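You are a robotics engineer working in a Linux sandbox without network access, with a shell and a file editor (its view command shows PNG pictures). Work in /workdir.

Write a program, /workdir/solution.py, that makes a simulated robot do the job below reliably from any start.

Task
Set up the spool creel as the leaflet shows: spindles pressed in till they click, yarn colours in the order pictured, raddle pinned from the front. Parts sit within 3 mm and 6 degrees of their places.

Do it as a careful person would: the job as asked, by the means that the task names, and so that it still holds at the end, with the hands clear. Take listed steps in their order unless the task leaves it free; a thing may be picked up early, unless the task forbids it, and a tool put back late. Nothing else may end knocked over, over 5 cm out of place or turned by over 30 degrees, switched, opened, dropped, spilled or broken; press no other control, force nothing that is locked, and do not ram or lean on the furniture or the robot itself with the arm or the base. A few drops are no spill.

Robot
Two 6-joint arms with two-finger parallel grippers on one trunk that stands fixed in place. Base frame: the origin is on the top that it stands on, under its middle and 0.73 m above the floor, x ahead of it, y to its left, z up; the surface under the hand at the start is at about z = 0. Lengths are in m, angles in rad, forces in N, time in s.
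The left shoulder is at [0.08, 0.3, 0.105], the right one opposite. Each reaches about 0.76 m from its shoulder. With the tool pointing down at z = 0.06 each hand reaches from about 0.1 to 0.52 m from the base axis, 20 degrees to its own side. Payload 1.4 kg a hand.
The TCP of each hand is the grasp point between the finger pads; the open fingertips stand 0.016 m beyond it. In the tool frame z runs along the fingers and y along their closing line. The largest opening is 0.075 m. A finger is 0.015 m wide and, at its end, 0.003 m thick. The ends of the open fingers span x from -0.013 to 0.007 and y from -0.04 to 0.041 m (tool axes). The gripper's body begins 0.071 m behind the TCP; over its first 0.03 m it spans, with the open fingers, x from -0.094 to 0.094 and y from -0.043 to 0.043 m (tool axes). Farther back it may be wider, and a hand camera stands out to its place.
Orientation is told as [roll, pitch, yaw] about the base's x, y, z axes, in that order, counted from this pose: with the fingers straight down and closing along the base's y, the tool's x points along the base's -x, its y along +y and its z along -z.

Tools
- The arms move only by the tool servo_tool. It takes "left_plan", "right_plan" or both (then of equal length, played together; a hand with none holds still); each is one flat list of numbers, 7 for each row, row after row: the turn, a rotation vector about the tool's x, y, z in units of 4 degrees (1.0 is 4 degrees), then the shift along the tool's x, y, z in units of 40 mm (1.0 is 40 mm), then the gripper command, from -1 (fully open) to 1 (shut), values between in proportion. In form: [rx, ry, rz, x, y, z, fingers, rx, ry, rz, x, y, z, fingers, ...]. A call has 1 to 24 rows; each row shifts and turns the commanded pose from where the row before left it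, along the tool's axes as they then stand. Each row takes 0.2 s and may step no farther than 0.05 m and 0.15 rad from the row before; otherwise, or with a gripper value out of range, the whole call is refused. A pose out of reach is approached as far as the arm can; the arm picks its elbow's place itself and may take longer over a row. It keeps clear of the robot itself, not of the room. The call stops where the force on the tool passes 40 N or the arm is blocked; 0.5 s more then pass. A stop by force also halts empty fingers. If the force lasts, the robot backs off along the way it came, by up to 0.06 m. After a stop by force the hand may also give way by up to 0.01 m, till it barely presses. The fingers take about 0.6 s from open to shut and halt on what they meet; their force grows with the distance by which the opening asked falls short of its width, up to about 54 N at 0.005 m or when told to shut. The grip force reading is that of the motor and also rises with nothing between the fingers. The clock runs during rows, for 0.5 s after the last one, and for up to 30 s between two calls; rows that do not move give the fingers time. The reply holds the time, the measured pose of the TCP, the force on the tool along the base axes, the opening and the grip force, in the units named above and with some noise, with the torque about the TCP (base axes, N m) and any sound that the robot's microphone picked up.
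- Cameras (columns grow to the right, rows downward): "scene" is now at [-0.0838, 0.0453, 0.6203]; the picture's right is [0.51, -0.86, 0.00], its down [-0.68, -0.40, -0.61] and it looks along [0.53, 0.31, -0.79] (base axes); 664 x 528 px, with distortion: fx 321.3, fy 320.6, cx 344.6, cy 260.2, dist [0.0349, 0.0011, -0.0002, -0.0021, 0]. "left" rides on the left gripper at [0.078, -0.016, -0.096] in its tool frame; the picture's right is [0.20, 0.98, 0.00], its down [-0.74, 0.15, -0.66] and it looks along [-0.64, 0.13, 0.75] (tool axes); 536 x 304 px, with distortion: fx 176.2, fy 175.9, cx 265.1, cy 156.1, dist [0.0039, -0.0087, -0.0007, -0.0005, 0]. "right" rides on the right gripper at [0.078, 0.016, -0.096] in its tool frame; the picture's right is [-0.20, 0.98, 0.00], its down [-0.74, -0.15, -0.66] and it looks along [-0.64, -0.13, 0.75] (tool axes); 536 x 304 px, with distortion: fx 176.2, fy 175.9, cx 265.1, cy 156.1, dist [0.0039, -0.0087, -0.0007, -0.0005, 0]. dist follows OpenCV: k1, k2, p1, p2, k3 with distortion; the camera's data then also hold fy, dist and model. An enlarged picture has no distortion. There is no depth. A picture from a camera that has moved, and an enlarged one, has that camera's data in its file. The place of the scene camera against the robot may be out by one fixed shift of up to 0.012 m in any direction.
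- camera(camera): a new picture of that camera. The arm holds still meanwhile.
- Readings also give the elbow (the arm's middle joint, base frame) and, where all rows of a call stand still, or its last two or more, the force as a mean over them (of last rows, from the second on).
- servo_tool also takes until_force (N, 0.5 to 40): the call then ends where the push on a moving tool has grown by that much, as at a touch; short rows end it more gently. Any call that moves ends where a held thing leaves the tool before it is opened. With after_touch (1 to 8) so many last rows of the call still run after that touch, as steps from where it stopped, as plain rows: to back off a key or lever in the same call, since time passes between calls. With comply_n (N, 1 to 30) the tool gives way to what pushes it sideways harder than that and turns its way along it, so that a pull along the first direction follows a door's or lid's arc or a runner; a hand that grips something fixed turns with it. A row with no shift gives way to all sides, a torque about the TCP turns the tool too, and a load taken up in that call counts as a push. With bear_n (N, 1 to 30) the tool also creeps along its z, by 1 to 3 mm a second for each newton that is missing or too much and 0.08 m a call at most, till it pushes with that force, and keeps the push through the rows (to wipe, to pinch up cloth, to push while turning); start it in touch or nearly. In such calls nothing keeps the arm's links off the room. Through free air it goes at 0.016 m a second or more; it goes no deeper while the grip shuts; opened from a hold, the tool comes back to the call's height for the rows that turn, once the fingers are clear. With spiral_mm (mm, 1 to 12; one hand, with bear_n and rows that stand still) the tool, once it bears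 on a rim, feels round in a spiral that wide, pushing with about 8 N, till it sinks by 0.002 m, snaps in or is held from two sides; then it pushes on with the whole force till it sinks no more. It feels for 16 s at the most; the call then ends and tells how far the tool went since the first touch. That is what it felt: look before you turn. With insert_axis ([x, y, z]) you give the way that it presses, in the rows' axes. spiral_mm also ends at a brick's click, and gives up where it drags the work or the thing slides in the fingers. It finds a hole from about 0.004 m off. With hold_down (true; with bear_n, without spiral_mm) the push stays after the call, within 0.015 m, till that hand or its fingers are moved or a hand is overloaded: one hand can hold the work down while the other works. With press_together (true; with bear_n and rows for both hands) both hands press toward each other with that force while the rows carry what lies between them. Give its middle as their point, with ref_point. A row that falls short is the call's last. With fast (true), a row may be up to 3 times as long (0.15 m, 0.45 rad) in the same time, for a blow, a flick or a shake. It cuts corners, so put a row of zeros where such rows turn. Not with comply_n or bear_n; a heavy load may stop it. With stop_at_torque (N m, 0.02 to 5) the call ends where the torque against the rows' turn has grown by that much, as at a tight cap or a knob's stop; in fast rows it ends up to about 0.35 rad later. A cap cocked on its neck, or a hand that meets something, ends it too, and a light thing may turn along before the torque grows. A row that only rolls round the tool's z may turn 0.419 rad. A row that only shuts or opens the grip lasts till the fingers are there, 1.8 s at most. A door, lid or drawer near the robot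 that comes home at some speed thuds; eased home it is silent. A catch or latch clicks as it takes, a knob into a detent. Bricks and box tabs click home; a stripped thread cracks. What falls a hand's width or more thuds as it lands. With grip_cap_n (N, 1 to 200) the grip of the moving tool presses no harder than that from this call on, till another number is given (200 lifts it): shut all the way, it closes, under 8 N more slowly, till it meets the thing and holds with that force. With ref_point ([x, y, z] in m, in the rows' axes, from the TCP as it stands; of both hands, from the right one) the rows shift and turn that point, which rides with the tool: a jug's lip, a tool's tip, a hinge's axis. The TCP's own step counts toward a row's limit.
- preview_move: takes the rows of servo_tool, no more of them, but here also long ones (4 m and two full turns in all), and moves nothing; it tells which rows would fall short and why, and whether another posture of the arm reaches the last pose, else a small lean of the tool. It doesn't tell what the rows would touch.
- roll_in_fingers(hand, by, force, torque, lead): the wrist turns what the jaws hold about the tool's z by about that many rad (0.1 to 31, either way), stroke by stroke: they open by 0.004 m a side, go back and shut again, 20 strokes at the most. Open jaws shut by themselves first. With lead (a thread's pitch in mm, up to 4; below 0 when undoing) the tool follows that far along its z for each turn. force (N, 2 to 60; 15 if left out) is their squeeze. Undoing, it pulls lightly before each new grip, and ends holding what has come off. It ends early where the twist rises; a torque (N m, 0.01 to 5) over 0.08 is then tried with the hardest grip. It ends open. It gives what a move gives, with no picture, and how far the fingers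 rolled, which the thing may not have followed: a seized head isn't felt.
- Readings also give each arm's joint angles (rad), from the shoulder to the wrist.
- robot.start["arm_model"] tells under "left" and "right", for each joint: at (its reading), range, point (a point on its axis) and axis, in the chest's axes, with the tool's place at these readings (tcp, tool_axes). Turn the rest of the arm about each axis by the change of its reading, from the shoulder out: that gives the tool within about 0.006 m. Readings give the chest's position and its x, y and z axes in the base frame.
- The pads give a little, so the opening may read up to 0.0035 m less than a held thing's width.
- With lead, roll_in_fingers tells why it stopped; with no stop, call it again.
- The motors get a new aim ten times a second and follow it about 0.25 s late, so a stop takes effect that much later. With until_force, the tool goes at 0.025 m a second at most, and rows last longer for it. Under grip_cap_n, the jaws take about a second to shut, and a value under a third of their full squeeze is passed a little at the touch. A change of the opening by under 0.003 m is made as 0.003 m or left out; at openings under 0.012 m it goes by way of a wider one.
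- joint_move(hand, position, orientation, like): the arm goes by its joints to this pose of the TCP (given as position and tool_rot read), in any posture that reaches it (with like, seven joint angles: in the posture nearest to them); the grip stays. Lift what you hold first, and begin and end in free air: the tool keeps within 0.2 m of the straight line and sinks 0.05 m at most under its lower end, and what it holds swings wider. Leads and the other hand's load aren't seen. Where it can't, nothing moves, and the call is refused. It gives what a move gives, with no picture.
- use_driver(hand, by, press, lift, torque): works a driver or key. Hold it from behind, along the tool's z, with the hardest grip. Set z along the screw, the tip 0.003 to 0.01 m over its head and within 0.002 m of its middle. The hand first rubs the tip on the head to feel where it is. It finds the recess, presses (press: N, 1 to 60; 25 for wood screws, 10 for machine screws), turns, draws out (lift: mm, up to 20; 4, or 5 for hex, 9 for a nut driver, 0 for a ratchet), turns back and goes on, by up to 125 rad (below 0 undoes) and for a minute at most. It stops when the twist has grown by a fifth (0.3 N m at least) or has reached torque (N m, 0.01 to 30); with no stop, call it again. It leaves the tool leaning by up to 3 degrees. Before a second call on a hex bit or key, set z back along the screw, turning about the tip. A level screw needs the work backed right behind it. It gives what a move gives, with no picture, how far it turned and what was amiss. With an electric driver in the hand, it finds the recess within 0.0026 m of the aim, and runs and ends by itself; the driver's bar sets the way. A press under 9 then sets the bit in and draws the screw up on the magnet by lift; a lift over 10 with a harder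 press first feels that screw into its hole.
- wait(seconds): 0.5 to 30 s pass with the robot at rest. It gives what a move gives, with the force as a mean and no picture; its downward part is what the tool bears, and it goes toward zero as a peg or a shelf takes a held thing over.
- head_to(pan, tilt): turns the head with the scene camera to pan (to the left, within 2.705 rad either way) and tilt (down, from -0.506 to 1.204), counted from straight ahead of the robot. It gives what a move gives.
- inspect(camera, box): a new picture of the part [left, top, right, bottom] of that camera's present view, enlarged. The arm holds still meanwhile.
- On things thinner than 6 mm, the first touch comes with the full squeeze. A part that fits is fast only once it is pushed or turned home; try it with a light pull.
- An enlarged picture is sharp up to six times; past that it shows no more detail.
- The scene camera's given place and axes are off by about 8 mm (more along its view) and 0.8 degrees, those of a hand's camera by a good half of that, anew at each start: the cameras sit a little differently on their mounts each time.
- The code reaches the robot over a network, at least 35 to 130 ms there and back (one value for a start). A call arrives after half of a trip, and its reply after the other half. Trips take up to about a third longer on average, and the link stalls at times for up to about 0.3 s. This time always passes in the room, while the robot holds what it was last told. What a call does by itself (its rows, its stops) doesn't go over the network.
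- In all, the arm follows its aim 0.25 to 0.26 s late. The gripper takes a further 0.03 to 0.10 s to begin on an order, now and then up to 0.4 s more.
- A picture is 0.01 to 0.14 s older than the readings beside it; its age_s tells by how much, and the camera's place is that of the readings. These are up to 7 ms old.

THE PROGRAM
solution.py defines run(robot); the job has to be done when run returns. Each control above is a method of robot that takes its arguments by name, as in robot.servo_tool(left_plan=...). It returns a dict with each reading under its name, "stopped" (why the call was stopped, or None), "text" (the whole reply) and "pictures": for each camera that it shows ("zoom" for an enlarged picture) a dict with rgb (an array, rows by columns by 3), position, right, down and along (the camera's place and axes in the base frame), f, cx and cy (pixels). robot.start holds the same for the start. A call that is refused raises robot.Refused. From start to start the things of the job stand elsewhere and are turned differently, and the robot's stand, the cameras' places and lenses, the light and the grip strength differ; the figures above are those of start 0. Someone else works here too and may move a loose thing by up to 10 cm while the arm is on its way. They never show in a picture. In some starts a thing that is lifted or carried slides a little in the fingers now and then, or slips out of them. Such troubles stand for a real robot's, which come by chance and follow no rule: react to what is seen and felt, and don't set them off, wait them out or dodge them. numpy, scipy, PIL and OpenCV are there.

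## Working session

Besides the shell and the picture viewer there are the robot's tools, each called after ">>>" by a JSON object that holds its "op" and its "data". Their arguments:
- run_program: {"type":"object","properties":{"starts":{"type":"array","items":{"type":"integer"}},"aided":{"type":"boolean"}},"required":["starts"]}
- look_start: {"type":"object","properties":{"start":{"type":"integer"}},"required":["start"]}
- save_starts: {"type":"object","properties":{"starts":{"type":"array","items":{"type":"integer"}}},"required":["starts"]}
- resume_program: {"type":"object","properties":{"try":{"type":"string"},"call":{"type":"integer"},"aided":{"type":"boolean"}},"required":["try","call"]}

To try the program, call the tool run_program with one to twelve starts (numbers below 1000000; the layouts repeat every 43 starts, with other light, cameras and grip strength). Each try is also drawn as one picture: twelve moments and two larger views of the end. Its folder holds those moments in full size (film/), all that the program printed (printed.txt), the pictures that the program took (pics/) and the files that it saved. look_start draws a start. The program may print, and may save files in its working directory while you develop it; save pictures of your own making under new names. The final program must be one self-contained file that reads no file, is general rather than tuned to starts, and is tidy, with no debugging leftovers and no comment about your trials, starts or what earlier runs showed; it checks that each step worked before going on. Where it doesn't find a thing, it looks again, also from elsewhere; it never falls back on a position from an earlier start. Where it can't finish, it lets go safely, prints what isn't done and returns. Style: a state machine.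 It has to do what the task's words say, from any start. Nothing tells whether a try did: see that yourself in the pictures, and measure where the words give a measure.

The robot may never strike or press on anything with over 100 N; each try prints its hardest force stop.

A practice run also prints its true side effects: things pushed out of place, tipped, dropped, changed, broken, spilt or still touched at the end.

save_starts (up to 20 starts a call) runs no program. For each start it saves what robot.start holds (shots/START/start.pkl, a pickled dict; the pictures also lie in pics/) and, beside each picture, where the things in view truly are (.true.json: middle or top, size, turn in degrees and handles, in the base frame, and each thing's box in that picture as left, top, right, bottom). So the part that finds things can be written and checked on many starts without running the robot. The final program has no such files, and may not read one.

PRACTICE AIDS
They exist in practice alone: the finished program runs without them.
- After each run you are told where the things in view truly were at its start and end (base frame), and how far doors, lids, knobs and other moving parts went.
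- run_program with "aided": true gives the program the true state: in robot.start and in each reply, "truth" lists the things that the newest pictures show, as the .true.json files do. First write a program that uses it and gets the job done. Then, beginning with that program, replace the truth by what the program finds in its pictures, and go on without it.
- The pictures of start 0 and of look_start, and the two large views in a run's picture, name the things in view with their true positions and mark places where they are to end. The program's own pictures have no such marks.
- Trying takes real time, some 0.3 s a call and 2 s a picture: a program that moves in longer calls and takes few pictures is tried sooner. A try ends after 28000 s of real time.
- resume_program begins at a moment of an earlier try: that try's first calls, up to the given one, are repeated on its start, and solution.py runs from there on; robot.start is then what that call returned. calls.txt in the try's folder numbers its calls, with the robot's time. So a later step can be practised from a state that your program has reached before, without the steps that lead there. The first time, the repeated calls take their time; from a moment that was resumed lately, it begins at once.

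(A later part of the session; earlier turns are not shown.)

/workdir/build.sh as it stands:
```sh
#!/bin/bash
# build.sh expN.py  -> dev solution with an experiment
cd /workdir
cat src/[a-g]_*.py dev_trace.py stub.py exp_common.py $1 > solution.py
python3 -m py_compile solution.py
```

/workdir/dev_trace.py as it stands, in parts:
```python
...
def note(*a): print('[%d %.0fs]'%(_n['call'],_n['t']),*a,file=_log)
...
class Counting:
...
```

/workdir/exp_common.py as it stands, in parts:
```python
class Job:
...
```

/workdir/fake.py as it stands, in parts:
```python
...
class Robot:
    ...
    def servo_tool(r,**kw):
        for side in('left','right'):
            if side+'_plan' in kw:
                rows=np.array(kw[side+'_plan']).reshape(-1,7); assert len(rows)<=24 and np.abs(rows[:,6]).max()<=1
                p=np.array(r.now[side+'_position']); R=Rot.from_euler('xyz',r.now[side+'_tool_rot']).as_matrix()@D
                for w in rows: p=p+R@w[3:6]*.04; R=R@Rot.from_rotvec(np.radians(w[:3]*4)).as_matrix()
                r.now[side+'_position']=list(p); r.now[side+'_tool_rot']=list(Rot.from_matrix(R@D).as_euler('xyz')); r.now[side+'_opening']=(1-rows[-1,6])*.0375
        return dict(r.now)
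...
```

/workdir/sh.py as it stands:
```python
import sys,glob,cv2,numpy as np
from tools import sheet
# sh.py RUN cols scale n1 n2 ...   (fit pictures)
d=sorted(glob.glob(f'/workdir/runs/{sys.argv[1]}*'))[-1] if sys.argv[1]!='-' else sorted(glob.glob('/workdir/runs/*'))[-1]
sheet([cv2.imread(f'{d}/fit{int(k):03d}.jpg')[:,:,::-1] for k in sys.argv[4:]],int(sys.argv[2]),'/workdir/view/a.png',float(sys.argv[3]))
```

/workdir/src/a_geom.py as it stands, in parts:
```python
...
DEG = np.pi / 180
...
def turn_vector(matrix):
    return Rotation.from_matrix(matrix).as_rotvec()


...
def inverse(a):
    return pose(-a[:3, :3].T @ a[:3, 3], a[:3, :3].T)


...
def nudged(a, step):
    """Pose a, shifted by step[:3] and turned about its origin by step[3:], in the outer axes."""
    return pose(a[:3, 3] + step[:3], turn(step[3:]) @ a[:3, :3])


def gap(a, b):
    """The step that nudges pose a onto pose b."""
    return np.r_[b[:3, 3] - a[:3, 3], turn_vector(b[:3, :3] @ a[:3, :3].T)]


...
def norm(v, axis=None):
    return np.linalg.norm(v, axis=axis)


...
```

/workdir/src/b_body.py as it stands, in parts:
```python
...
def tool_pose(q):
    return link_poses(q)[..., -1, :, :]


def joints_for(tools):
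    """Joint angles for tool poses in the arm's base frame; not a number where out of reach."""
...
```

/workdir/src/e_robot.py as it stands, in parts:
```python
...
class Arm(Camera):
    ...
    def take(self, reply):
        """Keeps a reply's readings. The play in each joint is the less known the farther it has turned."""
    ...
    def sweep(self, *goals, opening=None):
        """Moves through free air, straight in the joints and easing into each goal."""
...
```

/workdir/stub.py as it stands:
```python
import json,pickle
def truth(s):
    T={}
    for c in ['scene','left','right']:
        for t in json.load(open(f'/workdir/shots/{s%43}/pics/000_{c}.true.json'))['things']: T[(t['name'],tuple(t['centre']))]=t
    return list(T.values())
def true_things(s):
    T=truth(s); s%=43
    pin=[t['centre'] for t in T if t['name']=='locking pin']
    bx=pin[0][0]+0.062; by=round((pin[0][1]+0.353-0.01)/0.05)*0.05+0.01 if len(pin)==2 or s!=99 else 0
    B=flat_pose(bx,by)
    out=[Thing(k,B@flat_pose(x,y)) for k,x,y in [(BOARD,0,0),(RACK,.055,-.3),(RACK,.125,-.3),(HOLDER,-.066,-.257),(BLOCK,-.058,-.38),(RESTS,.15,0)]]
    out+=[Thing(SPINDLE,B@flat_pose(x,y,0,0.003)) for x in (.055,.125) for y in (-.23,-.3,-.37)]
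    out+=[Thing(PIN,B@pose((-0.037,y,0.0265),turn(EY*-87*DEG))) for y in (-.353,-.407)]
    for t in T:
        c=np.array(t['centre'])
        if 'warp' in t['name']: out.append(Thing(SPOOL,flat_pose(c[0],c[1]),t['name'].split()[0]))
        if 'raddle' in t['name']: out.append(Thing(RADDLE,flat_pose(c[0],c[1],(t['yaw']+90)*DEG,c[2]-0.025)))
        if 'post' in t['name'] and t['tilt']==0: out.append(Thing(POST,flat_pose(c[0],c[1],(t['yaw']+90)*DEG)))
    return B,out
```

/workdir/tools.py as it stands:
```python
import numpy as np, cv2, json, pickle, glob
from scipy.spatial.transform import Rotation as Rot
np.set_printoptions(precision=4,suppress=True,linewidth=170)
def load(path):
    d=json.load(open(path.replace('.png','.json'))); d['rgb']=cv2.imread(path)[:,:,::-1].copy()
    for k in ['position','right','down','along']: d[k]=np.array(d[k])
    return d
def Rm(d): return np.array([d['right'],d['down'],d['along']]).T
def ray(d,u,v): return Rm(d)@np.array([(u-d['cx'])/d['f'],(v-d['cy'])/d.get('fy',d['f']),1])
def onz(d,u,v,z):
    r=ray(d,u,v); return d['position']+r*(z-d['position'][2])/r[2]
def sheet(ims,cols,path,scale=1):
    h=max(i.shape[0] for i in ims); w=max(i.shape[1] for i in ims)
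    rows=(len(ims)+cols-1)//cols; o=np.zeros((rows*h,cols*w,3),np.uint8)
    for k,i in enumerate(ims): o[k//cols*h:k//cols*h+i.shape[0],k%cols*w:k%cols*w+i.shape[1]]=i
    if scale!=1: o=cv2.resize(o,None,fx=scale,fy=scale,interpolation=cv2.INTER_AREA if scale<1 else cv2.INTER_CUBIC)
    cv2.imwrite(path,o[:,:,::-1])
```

```bash
cd /workdir && grep -v "pic \|way" runs/019*/out.txt | cut -c1-330
```

```text
[6 12s] fingers True [-2.23 -1.89  3.91 -3.26  0.54  2.83]
[11 18s] choose spindle left tilt 45 [ 0.  0. 70.] 0.008 0.587370237530527 0.5871073749585575
[28 33s] pre-close [-0.35  0.09  0.08 -0.77 -2.44  0.44]
[29 35s]    l 3 rows {'grip_cap_n': 200} err [-0.9 -0.9 -0.3] 0.2deg F [-0.5  1.1  0.1] w 7.0 g 54.0  
[31 36s] grip off [ 0.52  0.79 -0.45 -5.37 -5.45  5.35]
[39 46s] align h 0.026 off [ 1.85 -4.17  0.1 ] [-1.12 -0.03  0.18]
[43 48s] align h 0.019 off [0.83 0.27 0.13] [ 0.09 -0.27 -0.3 ]
[43 48s]    at [ 0.83  0.27 19.13] [ 0.09 -0.27 -0.3 ]
[44 51s]    l 3 rows {'bear_n': 28, 'spiral_mm': 4, 'insert_axis': [0.6997952085526913, 0.0019368488647673247, 0.714340895303615]} err [  3.1  -1.1 -21.2] 3.4deg F [-12.   -4.9  11.2] w 6.7 g 54.6 stopped in row 3 (left hand): it sank and bears again, or is held from two sides; the commanded pose is now the measured one {'the le
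[44 51s] TEXT ['the left tool went since the first touch: [0.0021, -0.0005, -0.015]', 'heard: snap', 'stopped in row 3 (left hand): it sank and bears again, or is held from two sides; the commanded pose is now the measured one']
[44 51s]    at [ 5.23 -5.69 -1.96] [-2.43 -2.39 -1.4 ]
[45 51s]    at [ 5.96 -3.6  -0.46] [-1.77 -2.23 -1.23]
[48 54s] final [ 6.88  0.57 -2.12] [ 0.25 -1.75 -1.06]
[48 54s] choose spindle left tilt 30 [ 0.  0. 70.] 0.008 0.588103714266443 0.5875534210483077
[61 69s] pre-close [0.14 0.39 0.03 1.53 0.85 0.03]
[62 71s]    l 3 rows {'grip_cap_n': 200} err [-0.9  0.5  0.3] 0.1deg F [ 4.8 -3.3  0.1] w 7.0 g 53.9  
[64 72s] grip off [-0.16  0.06  0.79  0.07 -5.38 -0.04]
[72 82s] align h 0.026 off [ 2.25 -0.86  0.96] [-0.45 -0.25 -0.1 ]
[77 85s] align h 0.019 off [-0.33  0.65 -0.32] [ 0.12 -0.25  0.07]
[77 85s]    at [-0.33  0.65 18.68] [ 0.12 -0.25  0.07]
[78 102s]    l 3 rows {'bear_n': 28, 'spiral_mm': 4, 'insert_axis': [0.49388296227530404, -0.005331892793128213, 0.8695120416034579]} err [-2. -0. -6.] 2.3deg F [-2.  -0.2 15.4] w 7.0 g 54.6  {'the left tool went since the first touch': [-0.0001, -0.0005, -0.0003]}
[78 102s] TEXT ['the left tool went since the first touch: [-0.0001, -0.0005, -0.0003]']
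[78 102s]    at [ 0.37 -0.29 12.5 ] [-1.17 -2.17  0.65]
[79 102s]    at [ 1.17 -1.14 13.69] [-1.19 -2.26  0.52]
[82 106s] NOT SEEN
[82 106s] final [-3.5   0.01  8.63] [ 0.07 -1.43  0.9 ]
[82 106s] choose spindle left tilt 15 [ 0.  0. 70.] 0.008 0.6011933342139978 0.5874655478760492
[100 124s] pre-close [ 0.22  0.19  0.86 -2.31  0.94 -1.26]
[101 126s]    l 3 rows {'grip_cap_n': 200} err [-0.6  1.3  0.5] 0.3deg F [-3.5  4.1 -0.3] w 6.7 g 53.8  
[103 127s] grip off [ -1.44   0.04   0.33   1.67 -17.    -0.43]
[111 138s] align h 0.026 off [ 3.98 -1.51  0.13] [-0.33 -0.67 -0.16]
[114 139s] align h 0.019 off [ 0.57 -0.09  0.62] [ 0.11 -0.08 -0.13]
[114 139s]    at [ 0.57 -0.09 19.62] [ 0.11 -0.08 -0.13]
[115 158s]    l 3 rows {'bear_n': 28, 'spiral_mm': 4, 'insert_axis': [0.24020130436857748, -0.003270861490007622, 0.970717587583921]} err [  0.4   0.9 -21.1] 0.5deg F [ 2.1  0.2 13.3] w 6.7 g 54.4  {'the left tool went since the first touch': [0.0001, 0.0001, -0.0001]}
[115 158s] TEXT ['the left tool went since the first touch: [0.0001, 0.0001, -0.0001]']
[115 158s]    at [ 0.68  0.46 -1.64] [-0.03  0.04  0.3 ]
[116 158s]    at [ 1.62 -0.44 -0.03] [-0.13 -0.15  0.28]
[119 161s] final [ 1.81 -1.53 -1.1 ] [-1.77  0.11  0.09]
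[119 161s] choose spindle left tilt 0 [ 0.  0. 70.] 0.008 1.0948399003349876 0.634903758822104
[135 178s] pre-close [  2.94  -0.86   3.76  -4.25 -10.92   2.74]
[136 179s]    l 3 rows {'grip_cap_n': 200} err [ 1.6 -0.8 -0.9] 0.6deg F [ 8.6 -2.9 -0.1] w 6.7 g 54.3  
[138 180s] grip off [ -3.07   0.51  -2.11  -3.47 -26.64  -0.05]
[146 190s] align h 0.026 off [ 1.76 -1.58 -1.84] [-0.36 -0.3  -0.33]
[149 191s] align h 0.019 off [-0.44  0.18  0.49] [-0.15  0.27 -0.18]
[149 191s]    at [-0.44  0.18 19.49] [-0.15  0.27 -0.18]
[150 210s]    l 3 rows {'bear_n': 28, 'spiral_mm': 4, 'insert_axis': [-0.031144916988235734, 0.0014454443356420388, 0.999513834239661]} err [  2.   -0.3 -22.8] 0.8deg F [ 4.4  0.2 11.7] w 6.7 g 53.9  {'the left tool went since the first touch': [0.0004, -0.0012, 0.0]}
[150 210s] TEXT ['the left tool went since the first touch: [0.0004, -0.0012, 0.0]']
[150 210s]    at [ 0.45  1.09 -3.2 ] [0.42 0.67 0.27]
[151 210s]    at [ 1.06  2.   -2.55] [0.65 0.48 0.21]
[154 214s] final [ 2.02  2.65 -3.61] [ 0.44 -0.51  0.15]
[154 214s] choose spindle left tilt 30 [ 0.  0. 70.] 0.008 0.5903648616041695 0.6342641033637484
[170 229s] pre-close [-0.38 -0.27  0.25  1.23  0.51 -3.25]
[171 230s]    l 3 rows {'grip_cap_n': 200} err [ 0.1 -0.8  0.8] 0.3deg F [-2.2  1.5  0.7] w 7.0 g 54.1  
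[173 231s] grip off [-0.49  0.18  0.6  -1.04 -4.86  0.6 ]
[181 240s] align h 0.026 off [1.82 1.1  0.84] [ 0.11 -0.24 -0.14]
[186 243s] align h 0.019 off [ 1.37  1.02 -0.84] [ 0.21 -0.23 -0.06]
[186 243s]    at [ 1.37  1.02 18.16] [ 0.21 -0.23 -0.06]
[187 255s]    l 3 rows {'bear_n': 28, 'spiral_mm': 4, 'insert_axis': [0.4962466553363617, -0.0035037346530165203, 0.8681745106319098]} err [ -0.3  -3.1 -20.7] 1.7deg F [-0.9  3.5 14.9] w 7.0 g 53.7 stopped in row 3 (left hand): it sank and bears again, or is held from two sides; the commanded pose is now the measured one {'the l
[187 255s] TEXT ['the left tool went since the first touch: [0.0017, -0.0018, -0.0153]', 'heard: snap', 'stopped in row 3 (left hand): it sank and bears again, or is held from two sides; the commanded pose is now the measured one']
[187 255s]    at [-0.05 -1.58 -2.42] [0.36 1.07 1.11]
[188 255s]    at [ 1.89 -1.16 -1.08] [0.26 0.48 1.16]
[191 258s] final [ 2.1  -1.21 -1.79] [0.38 0.38 1.03]
[191 258s] choose spindle left tilt 15 [ 0.  0. 70.] 0.008 0.627505205481441 0.5875911432504081
[209 275s] pre-close [ 0.37  0.46 -2.51  1.96  1.72 -4.24]
[210 276s]    l 3 rows {'grip_cap_n': 200} err [-0.7  0.7 -0.8] 0.4deg F [ 2.  -2.4  3. ] w 6.7 g 53.9  
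[212 277s] grip off [-0.13 -0.01  2.53 -0.15 -3.82  0.04]
[219 286s] align h 0.026 off [ 2.7  -0.37  0.07] [-0.13 -0.47 -0.27]
[224 289s] align h 0.019 off [ 0.99  0.56 -2.16] [ 0.07 -0.07 -0.01]
[224 289s]    at [ 0.99  0.56 16.84] [ 0.07 -0.07 -0.01]
[225 294s]    l 3 rows {'bear_n': 28, 'spiral_mm': 4, 'insert_axis': [0.25096454992240885, -0.0018465401984549112, 0.9679945170152248]} err [ -0.5   0.1 -18.8] 0.7deg F [-5.7  3.  10.6] w 6.7 g 54.0 stopped in row 3 (left hand): it sank and bears again, or is held from two sides; the commanded pose is now the measured one {'the 
[225 294s] TEXT ['the left tool went since the first touch: [-0.0001, 0.0001, -0.001]', 'heard: snap', 'stopped in row 3 (left hand): it sank and bears again, or is held from two sides; the commanded pose is now the measured one']
[225 294s]    at [ 0.53  0.01 -1.85] [-0.32 -0.29  0.49]
[226 294s]    at [ 1.54 -0.63 -0.89] [-0.45 -0.51  0.47]
[229 297s] final [ 1.42 -1.49 -1.91] [-0.67 -0.22  0.57]
```

```bash
cd /workdir && grep "pic " runs/019*/out.txt | sed -n 8,20p | cut -c1-220; python3 sh.py - 2 0.75 9 10 17 18
```

```text
[39 46s]    pic 8 l f235 r8 spindle 0.80/102 base 0.86/81 | [ 2.4 -2.5  0.6 -0.9 -0.2  0.4] [-0.  -0.1  0.3  0.  -0.2 -0. ]
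[43 48s]    pic 9 l f248 r8 spindle 0.77/101 base 0.87/79 | [ 0.1 -0.2  0.3 -0.  -0.1  0. ] [-0.  -0.   0.2  0.  -0.2 -0. ]
[45 51s]    pic 10 l f262 r8 spindle 0.70/73 base 0.76/75 | [ 0.6  0.8  1.3  0.2 -0.2  0.2] [ 0.5  0.3 -0.2 -0.2  0.7  0.2]
[48 54s]    pic 11 l f370 r20 spindle 0.79/106 base 0.92/74 | [-0.2 -1.1 -1.  -0.3  0.3 -0. ] [1.2 0.1 2.5 0.8 0.2 0. ]
[51 62s]    pic 12 l f341 r21 spindle 0.71/123 rack 0.68/167 rack 0.87/205 block 0.91/11 | [ 0.5  1.8  0.3  0.5 -0.3 -0.1] [ 0.5 -0.6  0.   0.   0.   0. ]
[55 65s]    pic 13 l f295 r14 spindle 0.84/123 rack 0.66/155 rack 0.80/171 | [ 0.5 -0.6 -0.2  0.  -0.1 -0.2] [ 0.3 -0.1  0.   0.   0.   0. ]
[60 68s]    pic 14 l f273 r9 spindle 0.85/142 rack 0.68/155 rack 0.81/163 | [-0.   0.1 -0.3  0.1  0.1 -0. ] [ 0. -0.  0.  0.  0.  0.]
[64 72s]    pic 15 l f316 r12 spindle 0.84/93 rack 0.64/88 rack 0.86/157 | [-0.1  0.3 -0.1  0.1  0.   0. ] [ 0.2  0.1  0.6  0.  -0.3 -0. ]
[72 82s]    pic 16 l f275 r8 spindle 0.78/93 base 0.96/163 | [ 0.5  1.   0.  -0.2 -0.4  0. ] [-0.   0.   0.2  0.  -0.1 -0. ]
[77 85s]    pic 17 l f287 r8 spindle 0.81/93 base 0.97/154 | [ 0.4 -0.1 -0.1 -0.1 -0.1 -0.1] [-0.1  0.1  0.  -0.  -0.1  0. ]
[79 102s]    pic 18 l f287 r8 spindle 0.84/91 base 0.94/151 | [ 1.  -0.1  0.6 -0.1 -0.3 -0.1] [ 0.2  0.1  0.  -0.1  0.3  0. ]
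[82 106s]    pic 19 l f404 r20 spindle 0.23/143 base 0.97/136 | [-0.7 -0.  -0.6  0.   0.2  0. ] [ 2.   3.3  2.1 -1.6 -0.3 -0. ]
[86 114s]    pic 20 l f378 r24 spindle 0.69/123 rack 0.89/84 rack 0.92/128 block 0.81/44 | [ 0.9  0.8 -0.1  0.4 -0.4 -0.2] [ 0.3 -0.2  0.   0.   0.   0. ]
```

View /workdir/view/a.png

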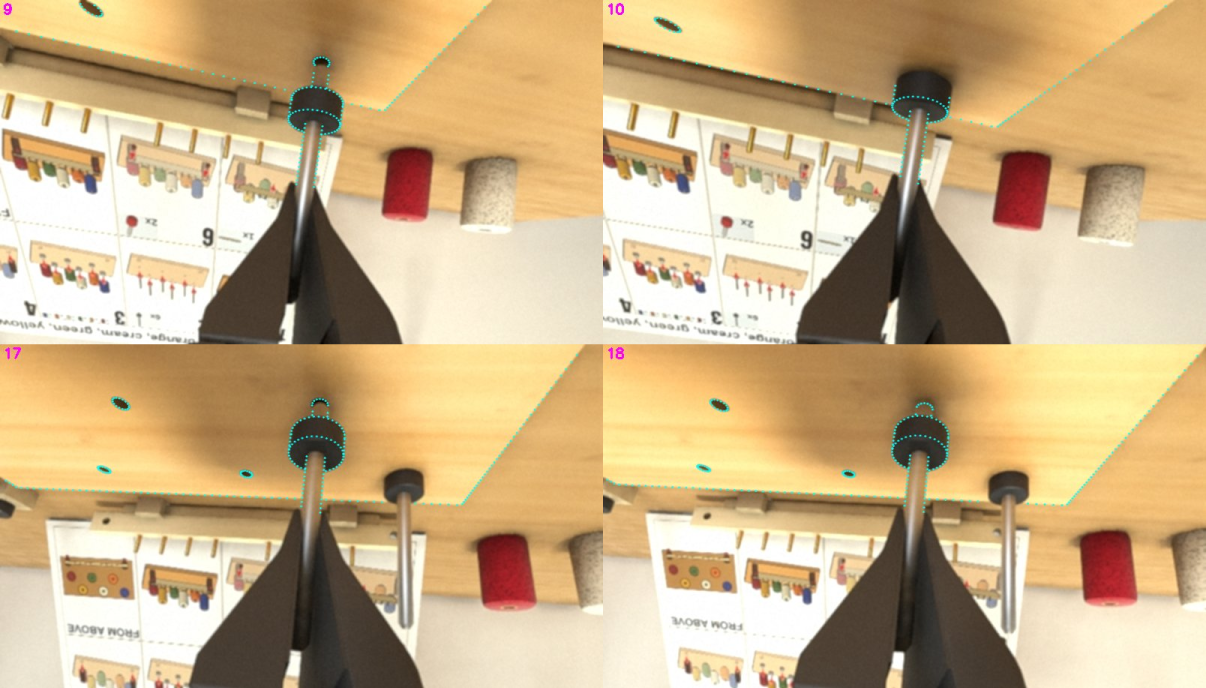

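```bash
cd /workdir && cut -c1-200 runs/018*/out.txt | tail -30; cut -c1-200 runs/017_start0/out.txt | sed -n 3,50p
```

```text
[2 3s] 0 1 [ 1.4  1.4  2.2  0.   2.8 -0.3  0.   1.4  2.  -0.  -0.6  0.3  2.2  0.   2.2  1.9] 
    other [5.2 0.4 2.4 0.4 1.3 0.7 0.  1.1 0.4 1.1 1.1 1.8 1.6 0.4 1.5 0.7] 
    F [-0.7 -0.3 -0.5 -0.6 -0.7 -1.5 -0.6 -1.5 -0.7 -0.5 -0.7 -0.3 -0.4 -1.  -0.6 -1.2]
[2 3s] 0 -1 [-1.  -1.7 -1.6  0.7 -1.7  0.7 -1.4  0.  -1.4  0.  -1.5  0.3 -1.7  0.   0.  -1. ] 
    other [5.  0.4 0.4 0.4 1.2 1.5 0.7 0.4 0.4 0.  1.  0.4 0.8 0.  0.  0.7] 
    F [-0.1 -0.4  0.1  0.   0.9  0.5  0.9  0.6  0.6  0.9  1.1  0.8  1.   0.9  0.4  1. ]
[2 3s] 1 1 [ 0.   0.5  0.3  0.4  0.   2.4  5.7 -0.4 -0.9  1.3 -1.  -0.3  0.   0.2  0.5  5. ] 
    other [0.  0.4 4.3 0.  0.  2.4 5.4 0.7 4.6 1.9 6.5 0.7 0.  2.4 0.3 3. ] 
    F [ 1.6  0.7  2.7  0.9 -0.2 -0.9  0.2  0.7  3.3  2.7  3.   1.7  2.5  1.8  1.4 -1.7]
[2 3s] 1 -1 [ 3.5 -2.6 -1.  -0.7 -1.3  0.4  0.3 -0.  -3.1 -0.4  0.3  0.  -5.7 -0.1  0.4 -0.7] 
    other [5.8 3.3 2.7 1.8 1.4 0.7 3.4 0.4 2.7 0.6 2.  0.  5.4 0.7 1.1 0.7] 
    F [-2.6  2.6  0.1 -2.7 -0.2 -2.9 -4.1 -3.2 -3.9 -5.  -3.3 -2.9  1.4 -1.  -0.1 -3.5]
[2 3s] 2 1 [-0.2  1.7  0.4  2.8  0.7  3.7  1.1 -0.7 -0.7 -0.8  3.2  1.4  5.2 -1.1  0.4 -0.9] 
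    other [3.8 0.5 0.4 2.8 2.  2.5 4.4 1.2 1.1 1.9 1.7 1.7 2.6 1.4 0.  5. ] 
    F [ 5.2  5.8  5.3  4.8  5.5  5.8  6.2 -5.  -4.2 -3.1  1.8  1.   1.4  2.   1.5 -5.6]
[2 3s] 2 -1 [-3.2 -1.5 -4.8 -0.6  0.  -2.8  2.4 -1.   1.5 -0.7  0.  -1.4 -0.4 -1.1 -1.4  0. ] 
    other [3.3 2.  3.7 0.5 0.  3.3 1.  5.2 1.3 0.3 0.  1.7 0.  4.4 2.7 2.2] 
    F [-4.5 -6.8 -5.2 -5.9 -5.3 -0.2  1.3  4.   0.1  0.5  1.5 -0.6 -1.2  5.   2.2 -0.4]
[2 3s] 3 3 [ 0.8  0.4 -0.1  4.7  3.2 -0.4  0.6  8.4  2.7 -0.9 -0.   9.7  0.5  0.2  6.7  0.2] 
    other [1.4 2.5 2.8 8.4 0.9 4.6 3.7 9.3 1.7 3.5 3.1 6.3 2.  1.  0.3 3.2] 
    F [-0.2  5.9  2.5 -5.7 -0.4  5.   6.3 -4.8 -3.2  4.3  5.9 -4.6  1.   4.5 -2.5  6.6]
[2 3s] 3 -3 [ -0.4   0.   -0.3   2.5  -1.8  -0.   -0.8 -11.2  -1.1  -1.6   0.2  -5.3  -4.3  -1.5  -0.2   0. ] 
    other [3.2 0.4 2.8 1.6 4.6 0.4 0.9 4.2 2.4 2.9 3.2 2.7 3.4 2.4 5.6 0. ] 
    F [-0.4 -1.4  1.9 -3.6  3.9  4.  -5.3  5.2 -2.8 -4.  -5.9  5.7 -1.  -4.3 -6.  -5.5]
[2 3s] 4 3 [-0.2  3.5 -0.2 -0.2  5.4  2.4  2.   5.5 -0.   6.4 -0.   2.7  4.5 -0.3  6.7  2.5] 
    other [3.2 5.2 0.8 2.4 0.8 1.  2.5 2.  2.1 2.7 2.1 1.4 1.  2.5 2.9 1. ] 
    F [ 0.8  1.2  0.8 -0.1  0.5  0.5 -0.5  0.7 -0.1 -0.4 -0.4 -0.2  0.1  0.7  0.7 -0.2]
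[2 3s] 4 -3 [ 2.4  0.   0.5 -1.6 -5.9  0.8 -0.  -5.6  0.  -6.2 -0.  -5.  -3.9 -1.6 -3.4 -3.1] 
    other [0.8 0.4 4.2 1.7 4.7 4.6 0.7 1.1 0.7 0.4 0.4 1.  1.4 1.2 1.1 1.7] 
    F [ 0.   0.1  1.3 -0.1 -1.6  0.8 -0.6  0.5 -1.7 -0.1  0.6 -0.9 -0.1 -0.6 -0.1 -0.5]
```

```bash
cd /workdir && cat > exp4.py <<'E'
def run(robot):
    j=Job(Counting(robot)); L,R=j.arms
    L.sweep(np.array([0,-0.1,0.03,1.2,0,0]))
    q0=np.array([0,-0.05,0.4,0.7,0,0]); L.sweep(q0)
    st={'cmd':L.read.copy()}
    def play(aims,**kw):
        rows=[]
        for a in aims:
            s=inverse(st['cmd'])@a; st['cmd']=a
            rows+=[*map(float,turn_vector(s[:3,:3])/(4*DEG)),*map(float,s[:3,3]/0.04),-1]
        r=robot.servo_tool(left_plan=rows,**kw); L.take(r); return r
    C=L.read.copy(); rng=np.random.default_rng(0); data={}
    def line(a,b,n): return [nudged(a,gap(a,b)*(k+1)/n) for k in range(n)]
    for name in ['one','ten','tiny10','tiny23','until','ease','dither','ditherw','zero10']:
        E=[];Q=[];D=[]
        for k in range(14):
            g=nudged(C,np.r_[rng.normal(0,0.003,3),rng.normal(0,0.005,3)]); a=st['cmd']; kw={}
            qg=joints_for(g)
            if name=='one': aims=[g]
            if name=='ten': aims=line(a,g,10)
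            if name=='zero10': aims=[g]*11
            if name.startswith('tiny'):
                n=int(name[4:]); g0=nudged(g,-gap(a,g)/norm(gap(a,g)[:3])*0.00003*n); aims=[g0]+line(g0,g,n)
            if name=='until': aims=[g]; kw=dict(until_force=30)
            if name=='ease': aims=[nudged(g,gap(g,a)*0.6**(k+1)) for k in range(10)]+[g]
            if name=='dither': aims=[tool_pose(qg+np.array([.003,.005,-.005,.016,.012,.014])*(1-k/22)*[1,1,-1,-1][k%4]) for k in range(22)]+[g]
            if name=='ditherw': aims=[tool_pose(qg+np.array([0,0,0,.016,.012,.014])*(1-k/22)*[1,1,-1,-1][k%4]) for k in range(22)]+[g]
            D.append(qg-joints_for(a)); r=play(aims,**kw)
            E.append(gap(g,L.read)*1000); Q.append((L.q-qg)*1000)
        E,Q,D=map(np.array,(E,Q,D)); data[name]=(E,Q,D)
        note(name,'mean',E.mean(0),'std',E.std(0),'\n      q mean',Q.mean(0),'std',Q.std(0),'lag',(Q*np.sign(D)).mean(0))
    pickle.dump(data,open('d.pkl','wb'))
E
./build.sh exp4.py && python3 fake.py 0 2>&1 | tail -3
```

```text
(no output)
```

>>> {"op": "run_program", "data": {"starts": [0]}}

```text
start 0: the program ran to its end; ended at 396 s after 128 calls; force stops 0; side effects: none; picture: runs/020_start0/film.png
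truly, at the start (base frame, m): blue warp spool middle [0.327, 0.695, 0.034], turned -92.0 degrees; orange warp spool middle [0.136, 0.556, 0.034], turned -98.0 degrees; cream warp spool middle [0.49, 0.687, 0.034], turned -93.0 degrees; green warp spool middle [0.102, 0.663, 0.034], turned 119.0 degrees; yellow warp spool middle [0.268, 0.574, 0.034], turned -91.0 degrees; red warp spool middle [0.506, 0.609, 0.034], turned 124.0 degrees; forked post middle [0.45, -0.089, 0.043], turned 79.0 degrees; forked post middle [0.247, -0.087, 0.043], turned 136.0 degrees; raddle middle [0.458, 0.36, 0.027], turned -90.0 degrees; locking pin middle [0.246, 0.007, 0.028], turned -90.0 degrees; locking pin middle [0.246, -0.047, 0.028], turned -90.0 degrees; spool spindle middle [0.363, 0.13, 0.057], turned -90.0 degrees; spool spindle middle [0.363, 0.06, 0.057], turned -90.0 degrees; spool spindle middle [0.363, -0.01, 0.057], turned -90.0 degrees; spool spindle middle [0.433, 0.13, 0.057], turned -90.0 degrees; spool spindle middle [0.433, 0.06, 0.057], turned -90.0 degrees
truly, at the end (base frame, m): blue warp spool middle [0.327, 0.695, 0.034], turned -92.0 degrees; orange warp spool middle [0.136, 0.556, 0.034], turned -98.0 degrees; cream warp spool middle [0.49, 0.687, 0.034], turned -93.0 degrees; green warp spool middle [0.102, 0.663, 0.034], turned 119.0 degrees; yellow warp spool middle [0.268, 0.574, 0.034], turned -91.0 degrees; red warp spool middle [0.506, 0.609, 0.034], turned 124.0 degrees; forked post middle [0.45, -0.089, 0.043], turned 79.0 degrees; forked post middle [0.247, -0.087, 0.043], turned 136.0 degrees; raddle middle [0.458, 0.36, 0.027], turned -90.0 degrees; locking pin middle [0.246, 0.007, 0.028], turned -90.0 degrees; locking pin middle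 [0.246, -0.047, 0.028], turned -90.0 degrees; spool spindle middle [0.363, 0.13, 0.057], turned -90.0 degrees; spool spindle middle [0.363, 0.06, 0.057], turned -90.0 degrees; spool spindle middle [0.363, -0.01, 0.057], turned -90.0 degrees; spool spindle middle [0.433, 0.13, 0.057], turned -90.0 degrees; spool spindle middle [0.433, 0.06, 0.057], turned -90.0 degrees
```

```bash
cd /workdir && cat runs/020*/out.txt | cut -c1-200
```

```text
[2 3s] one mean [  4.87   1.23   0.28   4.64 -23.26   1.21] std [1.73 0.82 0.99 4.58 7.82 6.13] 
      q mean [  1.41  -1.2    7.64 -29.75   3.87   2.45] std [3.44 5.59 6.18 9.6  6.55 6.75] lag [-2.68 -4.38 -1.91 -5.75 -5.   -5.12]
[2 3s] ten mean [  3.01   2.07  -0.81   5.5  -18.67  -3.58] std [1.45 0.5  0.79 4.32 6.91 7.65] 
      q mean [  4.51  -3.94  12.98 -27.75   0.71   9.73] std [2.23 4.25 4.57 8.85 5.42 7.5 ] lag [-1.03 -2.47 -2.74 -2.77 -3.95 -6.36]
[2 3s] tiny10 mean [  3.26   1.83  -1.35   6.27 -19.55  -4.94] std [1.28 0.87 0.88 4.55 6.55 6.17] 
      q mean [  3.44  -3.45  15.03 -31.2    1.23  10.37] std [3.1  4.67 5.47 7.41 5.62 6.58] lag [-1.53 -1.29 -2.67  8.04 -3.85 -5.29]
[2 3s] tiny23 mean [  2.28   3.03  -1.77   8.72 -21.91  -8.68] std [1.87 0.72 0.85 2.65 7.19 5.93] 
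      q mean [  6.73  -8.96  22.74 -35.75  -0.2   17.68] std [2.72 4.19 5.11 7.68 5.18 6.4 ] lag [-2.15 -2.17 -2.73 -5.84 -4.06 -8.13]
[2 3s] until mean [  2.19   3.54  -0.86   9.25 -25.49  -4.6 ] std [1.54 0.71 0.9  3.83 8.15 8.82] 
      q mean [  7.54 -12.67  23.84 -36.74   1.86  15.09] std [2.09 4.75 5.17 9.55 6.03 8.18] lag [-0.85 -6.77 -2.11 -6.28 -4.78 -1.21]
[2 3s] ease mean [  2.35   4.21  -1.77   9.95 -24.19  -2.06] std [1.18 0.67 0.98 2.71 6.59 8.75] 
      q mean [  9.13 -10.64  25.03 -38.67   2.86  14.56] std [2.77 3.28 3.45 6.91 5.48 8.73] lag [-0.14  0.01 -7.82 -9.78 -2.15 -8.11]
[2 3s] dither mean [  2.68   3.07  -2.22  12.96 -23.06  -1.39] std [0.42 0.73 0.54 2.47 2.33 2.61] 
      q mean [  3.34  -8.26  24.23 -39.1    8.84  10.52] std [3.64 1.94 1.71 1.88 4.11 2.93] lag [ 0.73 -0.65  3.58 11.18 -2.2  -1.18]
[2 3s] ditherw mean [  3.11   1.8   -2.37  16.73 -22.29   1.78] std [0.58 0.68 0.79 1.14 2.24 1.68] 
      q mean [ -3.6   -5.83  22.29 -38.75  17.21   3.69] std [2.33 1.48 3.18 2.31 1.46 2.23] lag [-0.    0.64 -2.96  5.05  3.27  0.42]
[2 3s] zero10 mean [  3.46   0.7   -2.43  15.63 -25.08   4.4 ] std [1.38 0.51 0.96 3.61 5.63 8.22] 
      q mean [ -7.14  -6.78  24.29 -42.49  19.47  -2.16] std [2.55 2.69 4.42 6.16 6.45 8.15] lag [ -1.36  -2.03  -8.67 -28.    -5.36  -4.41]
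```

```bash
cd /workdir && python3 - <<'E'
import pickle,numpy as np,glob
np.set_printoptions(precision=1,suppress=True,linewidth=200)
d=pickle.load(open(glob.glob('runs/020*/d.pkl')[0],'rb'))
for n in ['one','dither','ditherw']:
    E,Q,D=d[n]; print(n); print(np.c_[E[:,:3],Q,D*1000])
E
```

```text
one
[[  3.7  -0.    0.2  -0.2   2.    2.  -18.4  -0.2   2.9  -1.9  -1.6  -5.3   4.2   2.3  -3. ]
 [  2.4   1.3   2.1  -0.9  -6.9   4.  -15.1  10.2  -3.6  15.   14.8   2.1 -17.3 -14.1  11.1]
 [  2.1   1.9  -1.9   2.5   1.    9.5 -19.8   5.2   3.5 -13.1 -40.6  44.6  -3.7   7.9  -8.5]
 [  3.    0.1  -0.1   2.1 -10.2  18.5 -34.   -3.   -3.5   6.5  29.4 -40.7  10.6   7.6   7.9]
 [  4.    2.6   0.9   4.7  -6.7  11.2 -30.1   5.1   3.8  -3.1   7.3   0.1  -6.3  -8.8  -7.7]
 [  6.9   0.6   0.9   3.1  -1.    7.9 -39.1  -4.3   7.3  -7.4 -19.7  10.7  12.5  10.3  -3.5]
 [  5.4   0.9  -1.4   4.2   0.9  12.4 -37.2  -5.8  10.9  -2.8  -3.2  -5.9   1.9   8.4  -5.1]
 [  5.4   1.9   1.    1.4  -9.7  16.8 -42.4   6.8   5.2  14.1  34.9 -31.3   9.9 -13.7   5.9]
 [  5.8   1.5   0.2  -2.2   0.1   7.5 -33.6  14.1  -4.1   8.7  -1.    2.2  -8.4 -11.3  11.1]
 [  6.    1.9  -0.7   6.    7.8   1.4 -27.3  -0.5  -1.1 -13.5 -40.6  39.5  -4.9  11.7  -1.4]
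 [  7.2   2.3   0.6   6.   -3.8  13.4 -46.2  -1.1  12.2 -12.9  14.9 -32.   24.7   2.1 -16. ]
 [  4.8   0.2   0.9  -6.3  -1.6   5.5 -27.3  14.8  -2.5  29.3  23.1  -8.4 -15.9 -19.4  17.3]
 [  7.8   1.7   0.4   2.3   8.6  -1.9 -31.4   1.8  13.6 -22.1 -11.1  -2.4   9.8  15.3 -18.3]
 [  3.8   0.5   0.7  -2.9   2.8  -1.4 -14.8  11.1 -10.2  26.2  -7.7  26.3 -17.1 -14.8  33.4]]
dither
[[  1.8   3.7  -1.8   8.4 -11.5  25.4 -36.7   1.5  13.4  -0.7  41.1 -27.1  -1.9   0.3  -0.7]
 [  3.1   4.2  -2.4   9.6  -5.4  21.4 -37.7   2.1  13.    0.2 -14.3  19.2  -2.   -3.2  -0.1]
 [  2.6   3.9  -1.6   7.4  -8.9  22.7 -37.7   4.8  10.9  17.2  23.1  -6.7 -21.   -7.9  14.1]
 [  2.2   3.7  -2.7   6.1  -6.8  23.4 -35.8   5.5  16.5 -20.9 -27.4  -5.2  40.   11.1 -23.8]
 [  2.5   3.6  -2.5   5.1  -9.9  27.3 -41.9   7.6  12.1  13.6  -1.7   6.3 -15.4   0.9   7.4]
 [  2.9   2.4  -1.3   0.7 -11.4  25.1 -41.3  10.4  10.2 -14.3   9.8  18.4 -32.2  -1.6   3. ]
 [  2.8   3.5  -2.1   4.5  -9.8  25.9 -41.5   8.8  10.7   4.8  -7.7 -29.9  47.4  -1.5   1.8]
 [  2.7   2.3  -2.4   1.4  -8.6  25.1 -39.8   7.9  12.5  -1.7   3.4   1.8  -5.2   1.8  -5. ]
 [  2.5   2.8  -2.6   1.9  -6.4  23.  -37.4  10.2   9.2   3.8   2.2  24.9 -32.7  -5.    9.6]
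 [  3.3   3.2  -1.4   3.1  -9.   23.2 -40.9  10.   11.1  -8.8   8.3 -13.4   7.5  10.2 -23.9]
 [  2.9   3.5  -3.1   3.5  -5.2  23.9 -39.3  12.    6.6   7.3 -11.5 -17.   33.2  -4.4  17.3]
 [  3.4   2.6  -1.8  -0.2  -6.7  21.6 -39.   14.4   6.1  -2.3   3.1   3.5 -15.8  -1.3 -13.4]
 [  2.3   2.3  -2.7  -1.2  -7.7  24.8 -37.9  14.7   5.6  -2.1  -0.9   9.5   2.   -3.8   9.9]
 [  2.5   1.6  -2.7  -3.5  -8.6  26.3 -40.6  14.    9.3   6.3  -8.6  13.8 -16.2   0.5  -2.1]]
ditherw
[[  2.7   3.6  -3.    2.   -6.9  25.9 -41.5  15.2   7.9   3.6  -4.3  19.6 -10.7  -4.8  11.1]
 [  3.5   2.5  -2.4  -1.   -3.   19.5 -37.7  15.4   5.6  -5.1  11.8 -14.4  -5.4   1.5 -12.5]
 [  2.6   1.7  -2.8  -4.1  -8.6  27.1 -41.8  17.6   4.8 -25.2 -13.6   0.2  22.9  30.6 -15.9]
 [  1.8   1.8  -4.1  -3.3  -5.   26.4 -37.9  15.4   6.7  30.4  16.7  -2.5 -14.7 -28.5  23.3]
 [  2.8   1.3  -3.8  -5.8  -5.1  27.2 -43.   18.6   4.6 -13.  -17.4   7.8  -3.8   2.   -7. ]
 [  3.1   1.7  -2.4  -2.6  -5.7  22.2 -38.1  14.9   2.2  18.6  19.5 -48.5  45.6  -0.2   9.2]
 [  2.7   2.6  -2.2  -1.4  -5.1  19.8 -33.9  17.1   5.9 -27.8 -16.6  38.9 -28.5   4.7 -27.5]
 [  3.4   2.1  -2.   -2.9  -7.2  22.9 -40.2  18.2   1.5  11.5  -6.2 -10.   20.5   4.3  13.9]
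 [  3.5   1.7  -1.9  -3.1  -5.6  20.6 -38.3  16.5   1.5   2.9  31.5 -28.1  -8.8  -4.7   4.1]
 [  3.7   1.5  -1.6  -4.8  -4.1  17.4 -35.9  17.9   3.7   0.  -21.8  41.8 -16.7 -13.6   1.5]
 [  3.6   1.3  -2.   -5.4  -5.5  21.1 -39.6  17.9   1.4  14.3  11.  -13.5   8.8   5.1   8.9]
 [  3.1   0.8  -1.8  -7.6  -6.5  21.1 -37.1  19.9   2.  -18.    2.1 -14.    1.7   8.2 -16.3]
 [  3.1   1.2  -1.9  -5.2  -8.2  23.1 -39.2  17.6   0.1  13.9 -19.9  -0.6  20.2  -9.9   7.4]
 [  4.1   1.5  -1.2  -5.2  -5.   17.9 -38.4  18.5   3.8  -1.   11.5  28.8 -37.4   6.9   8.3]]
```

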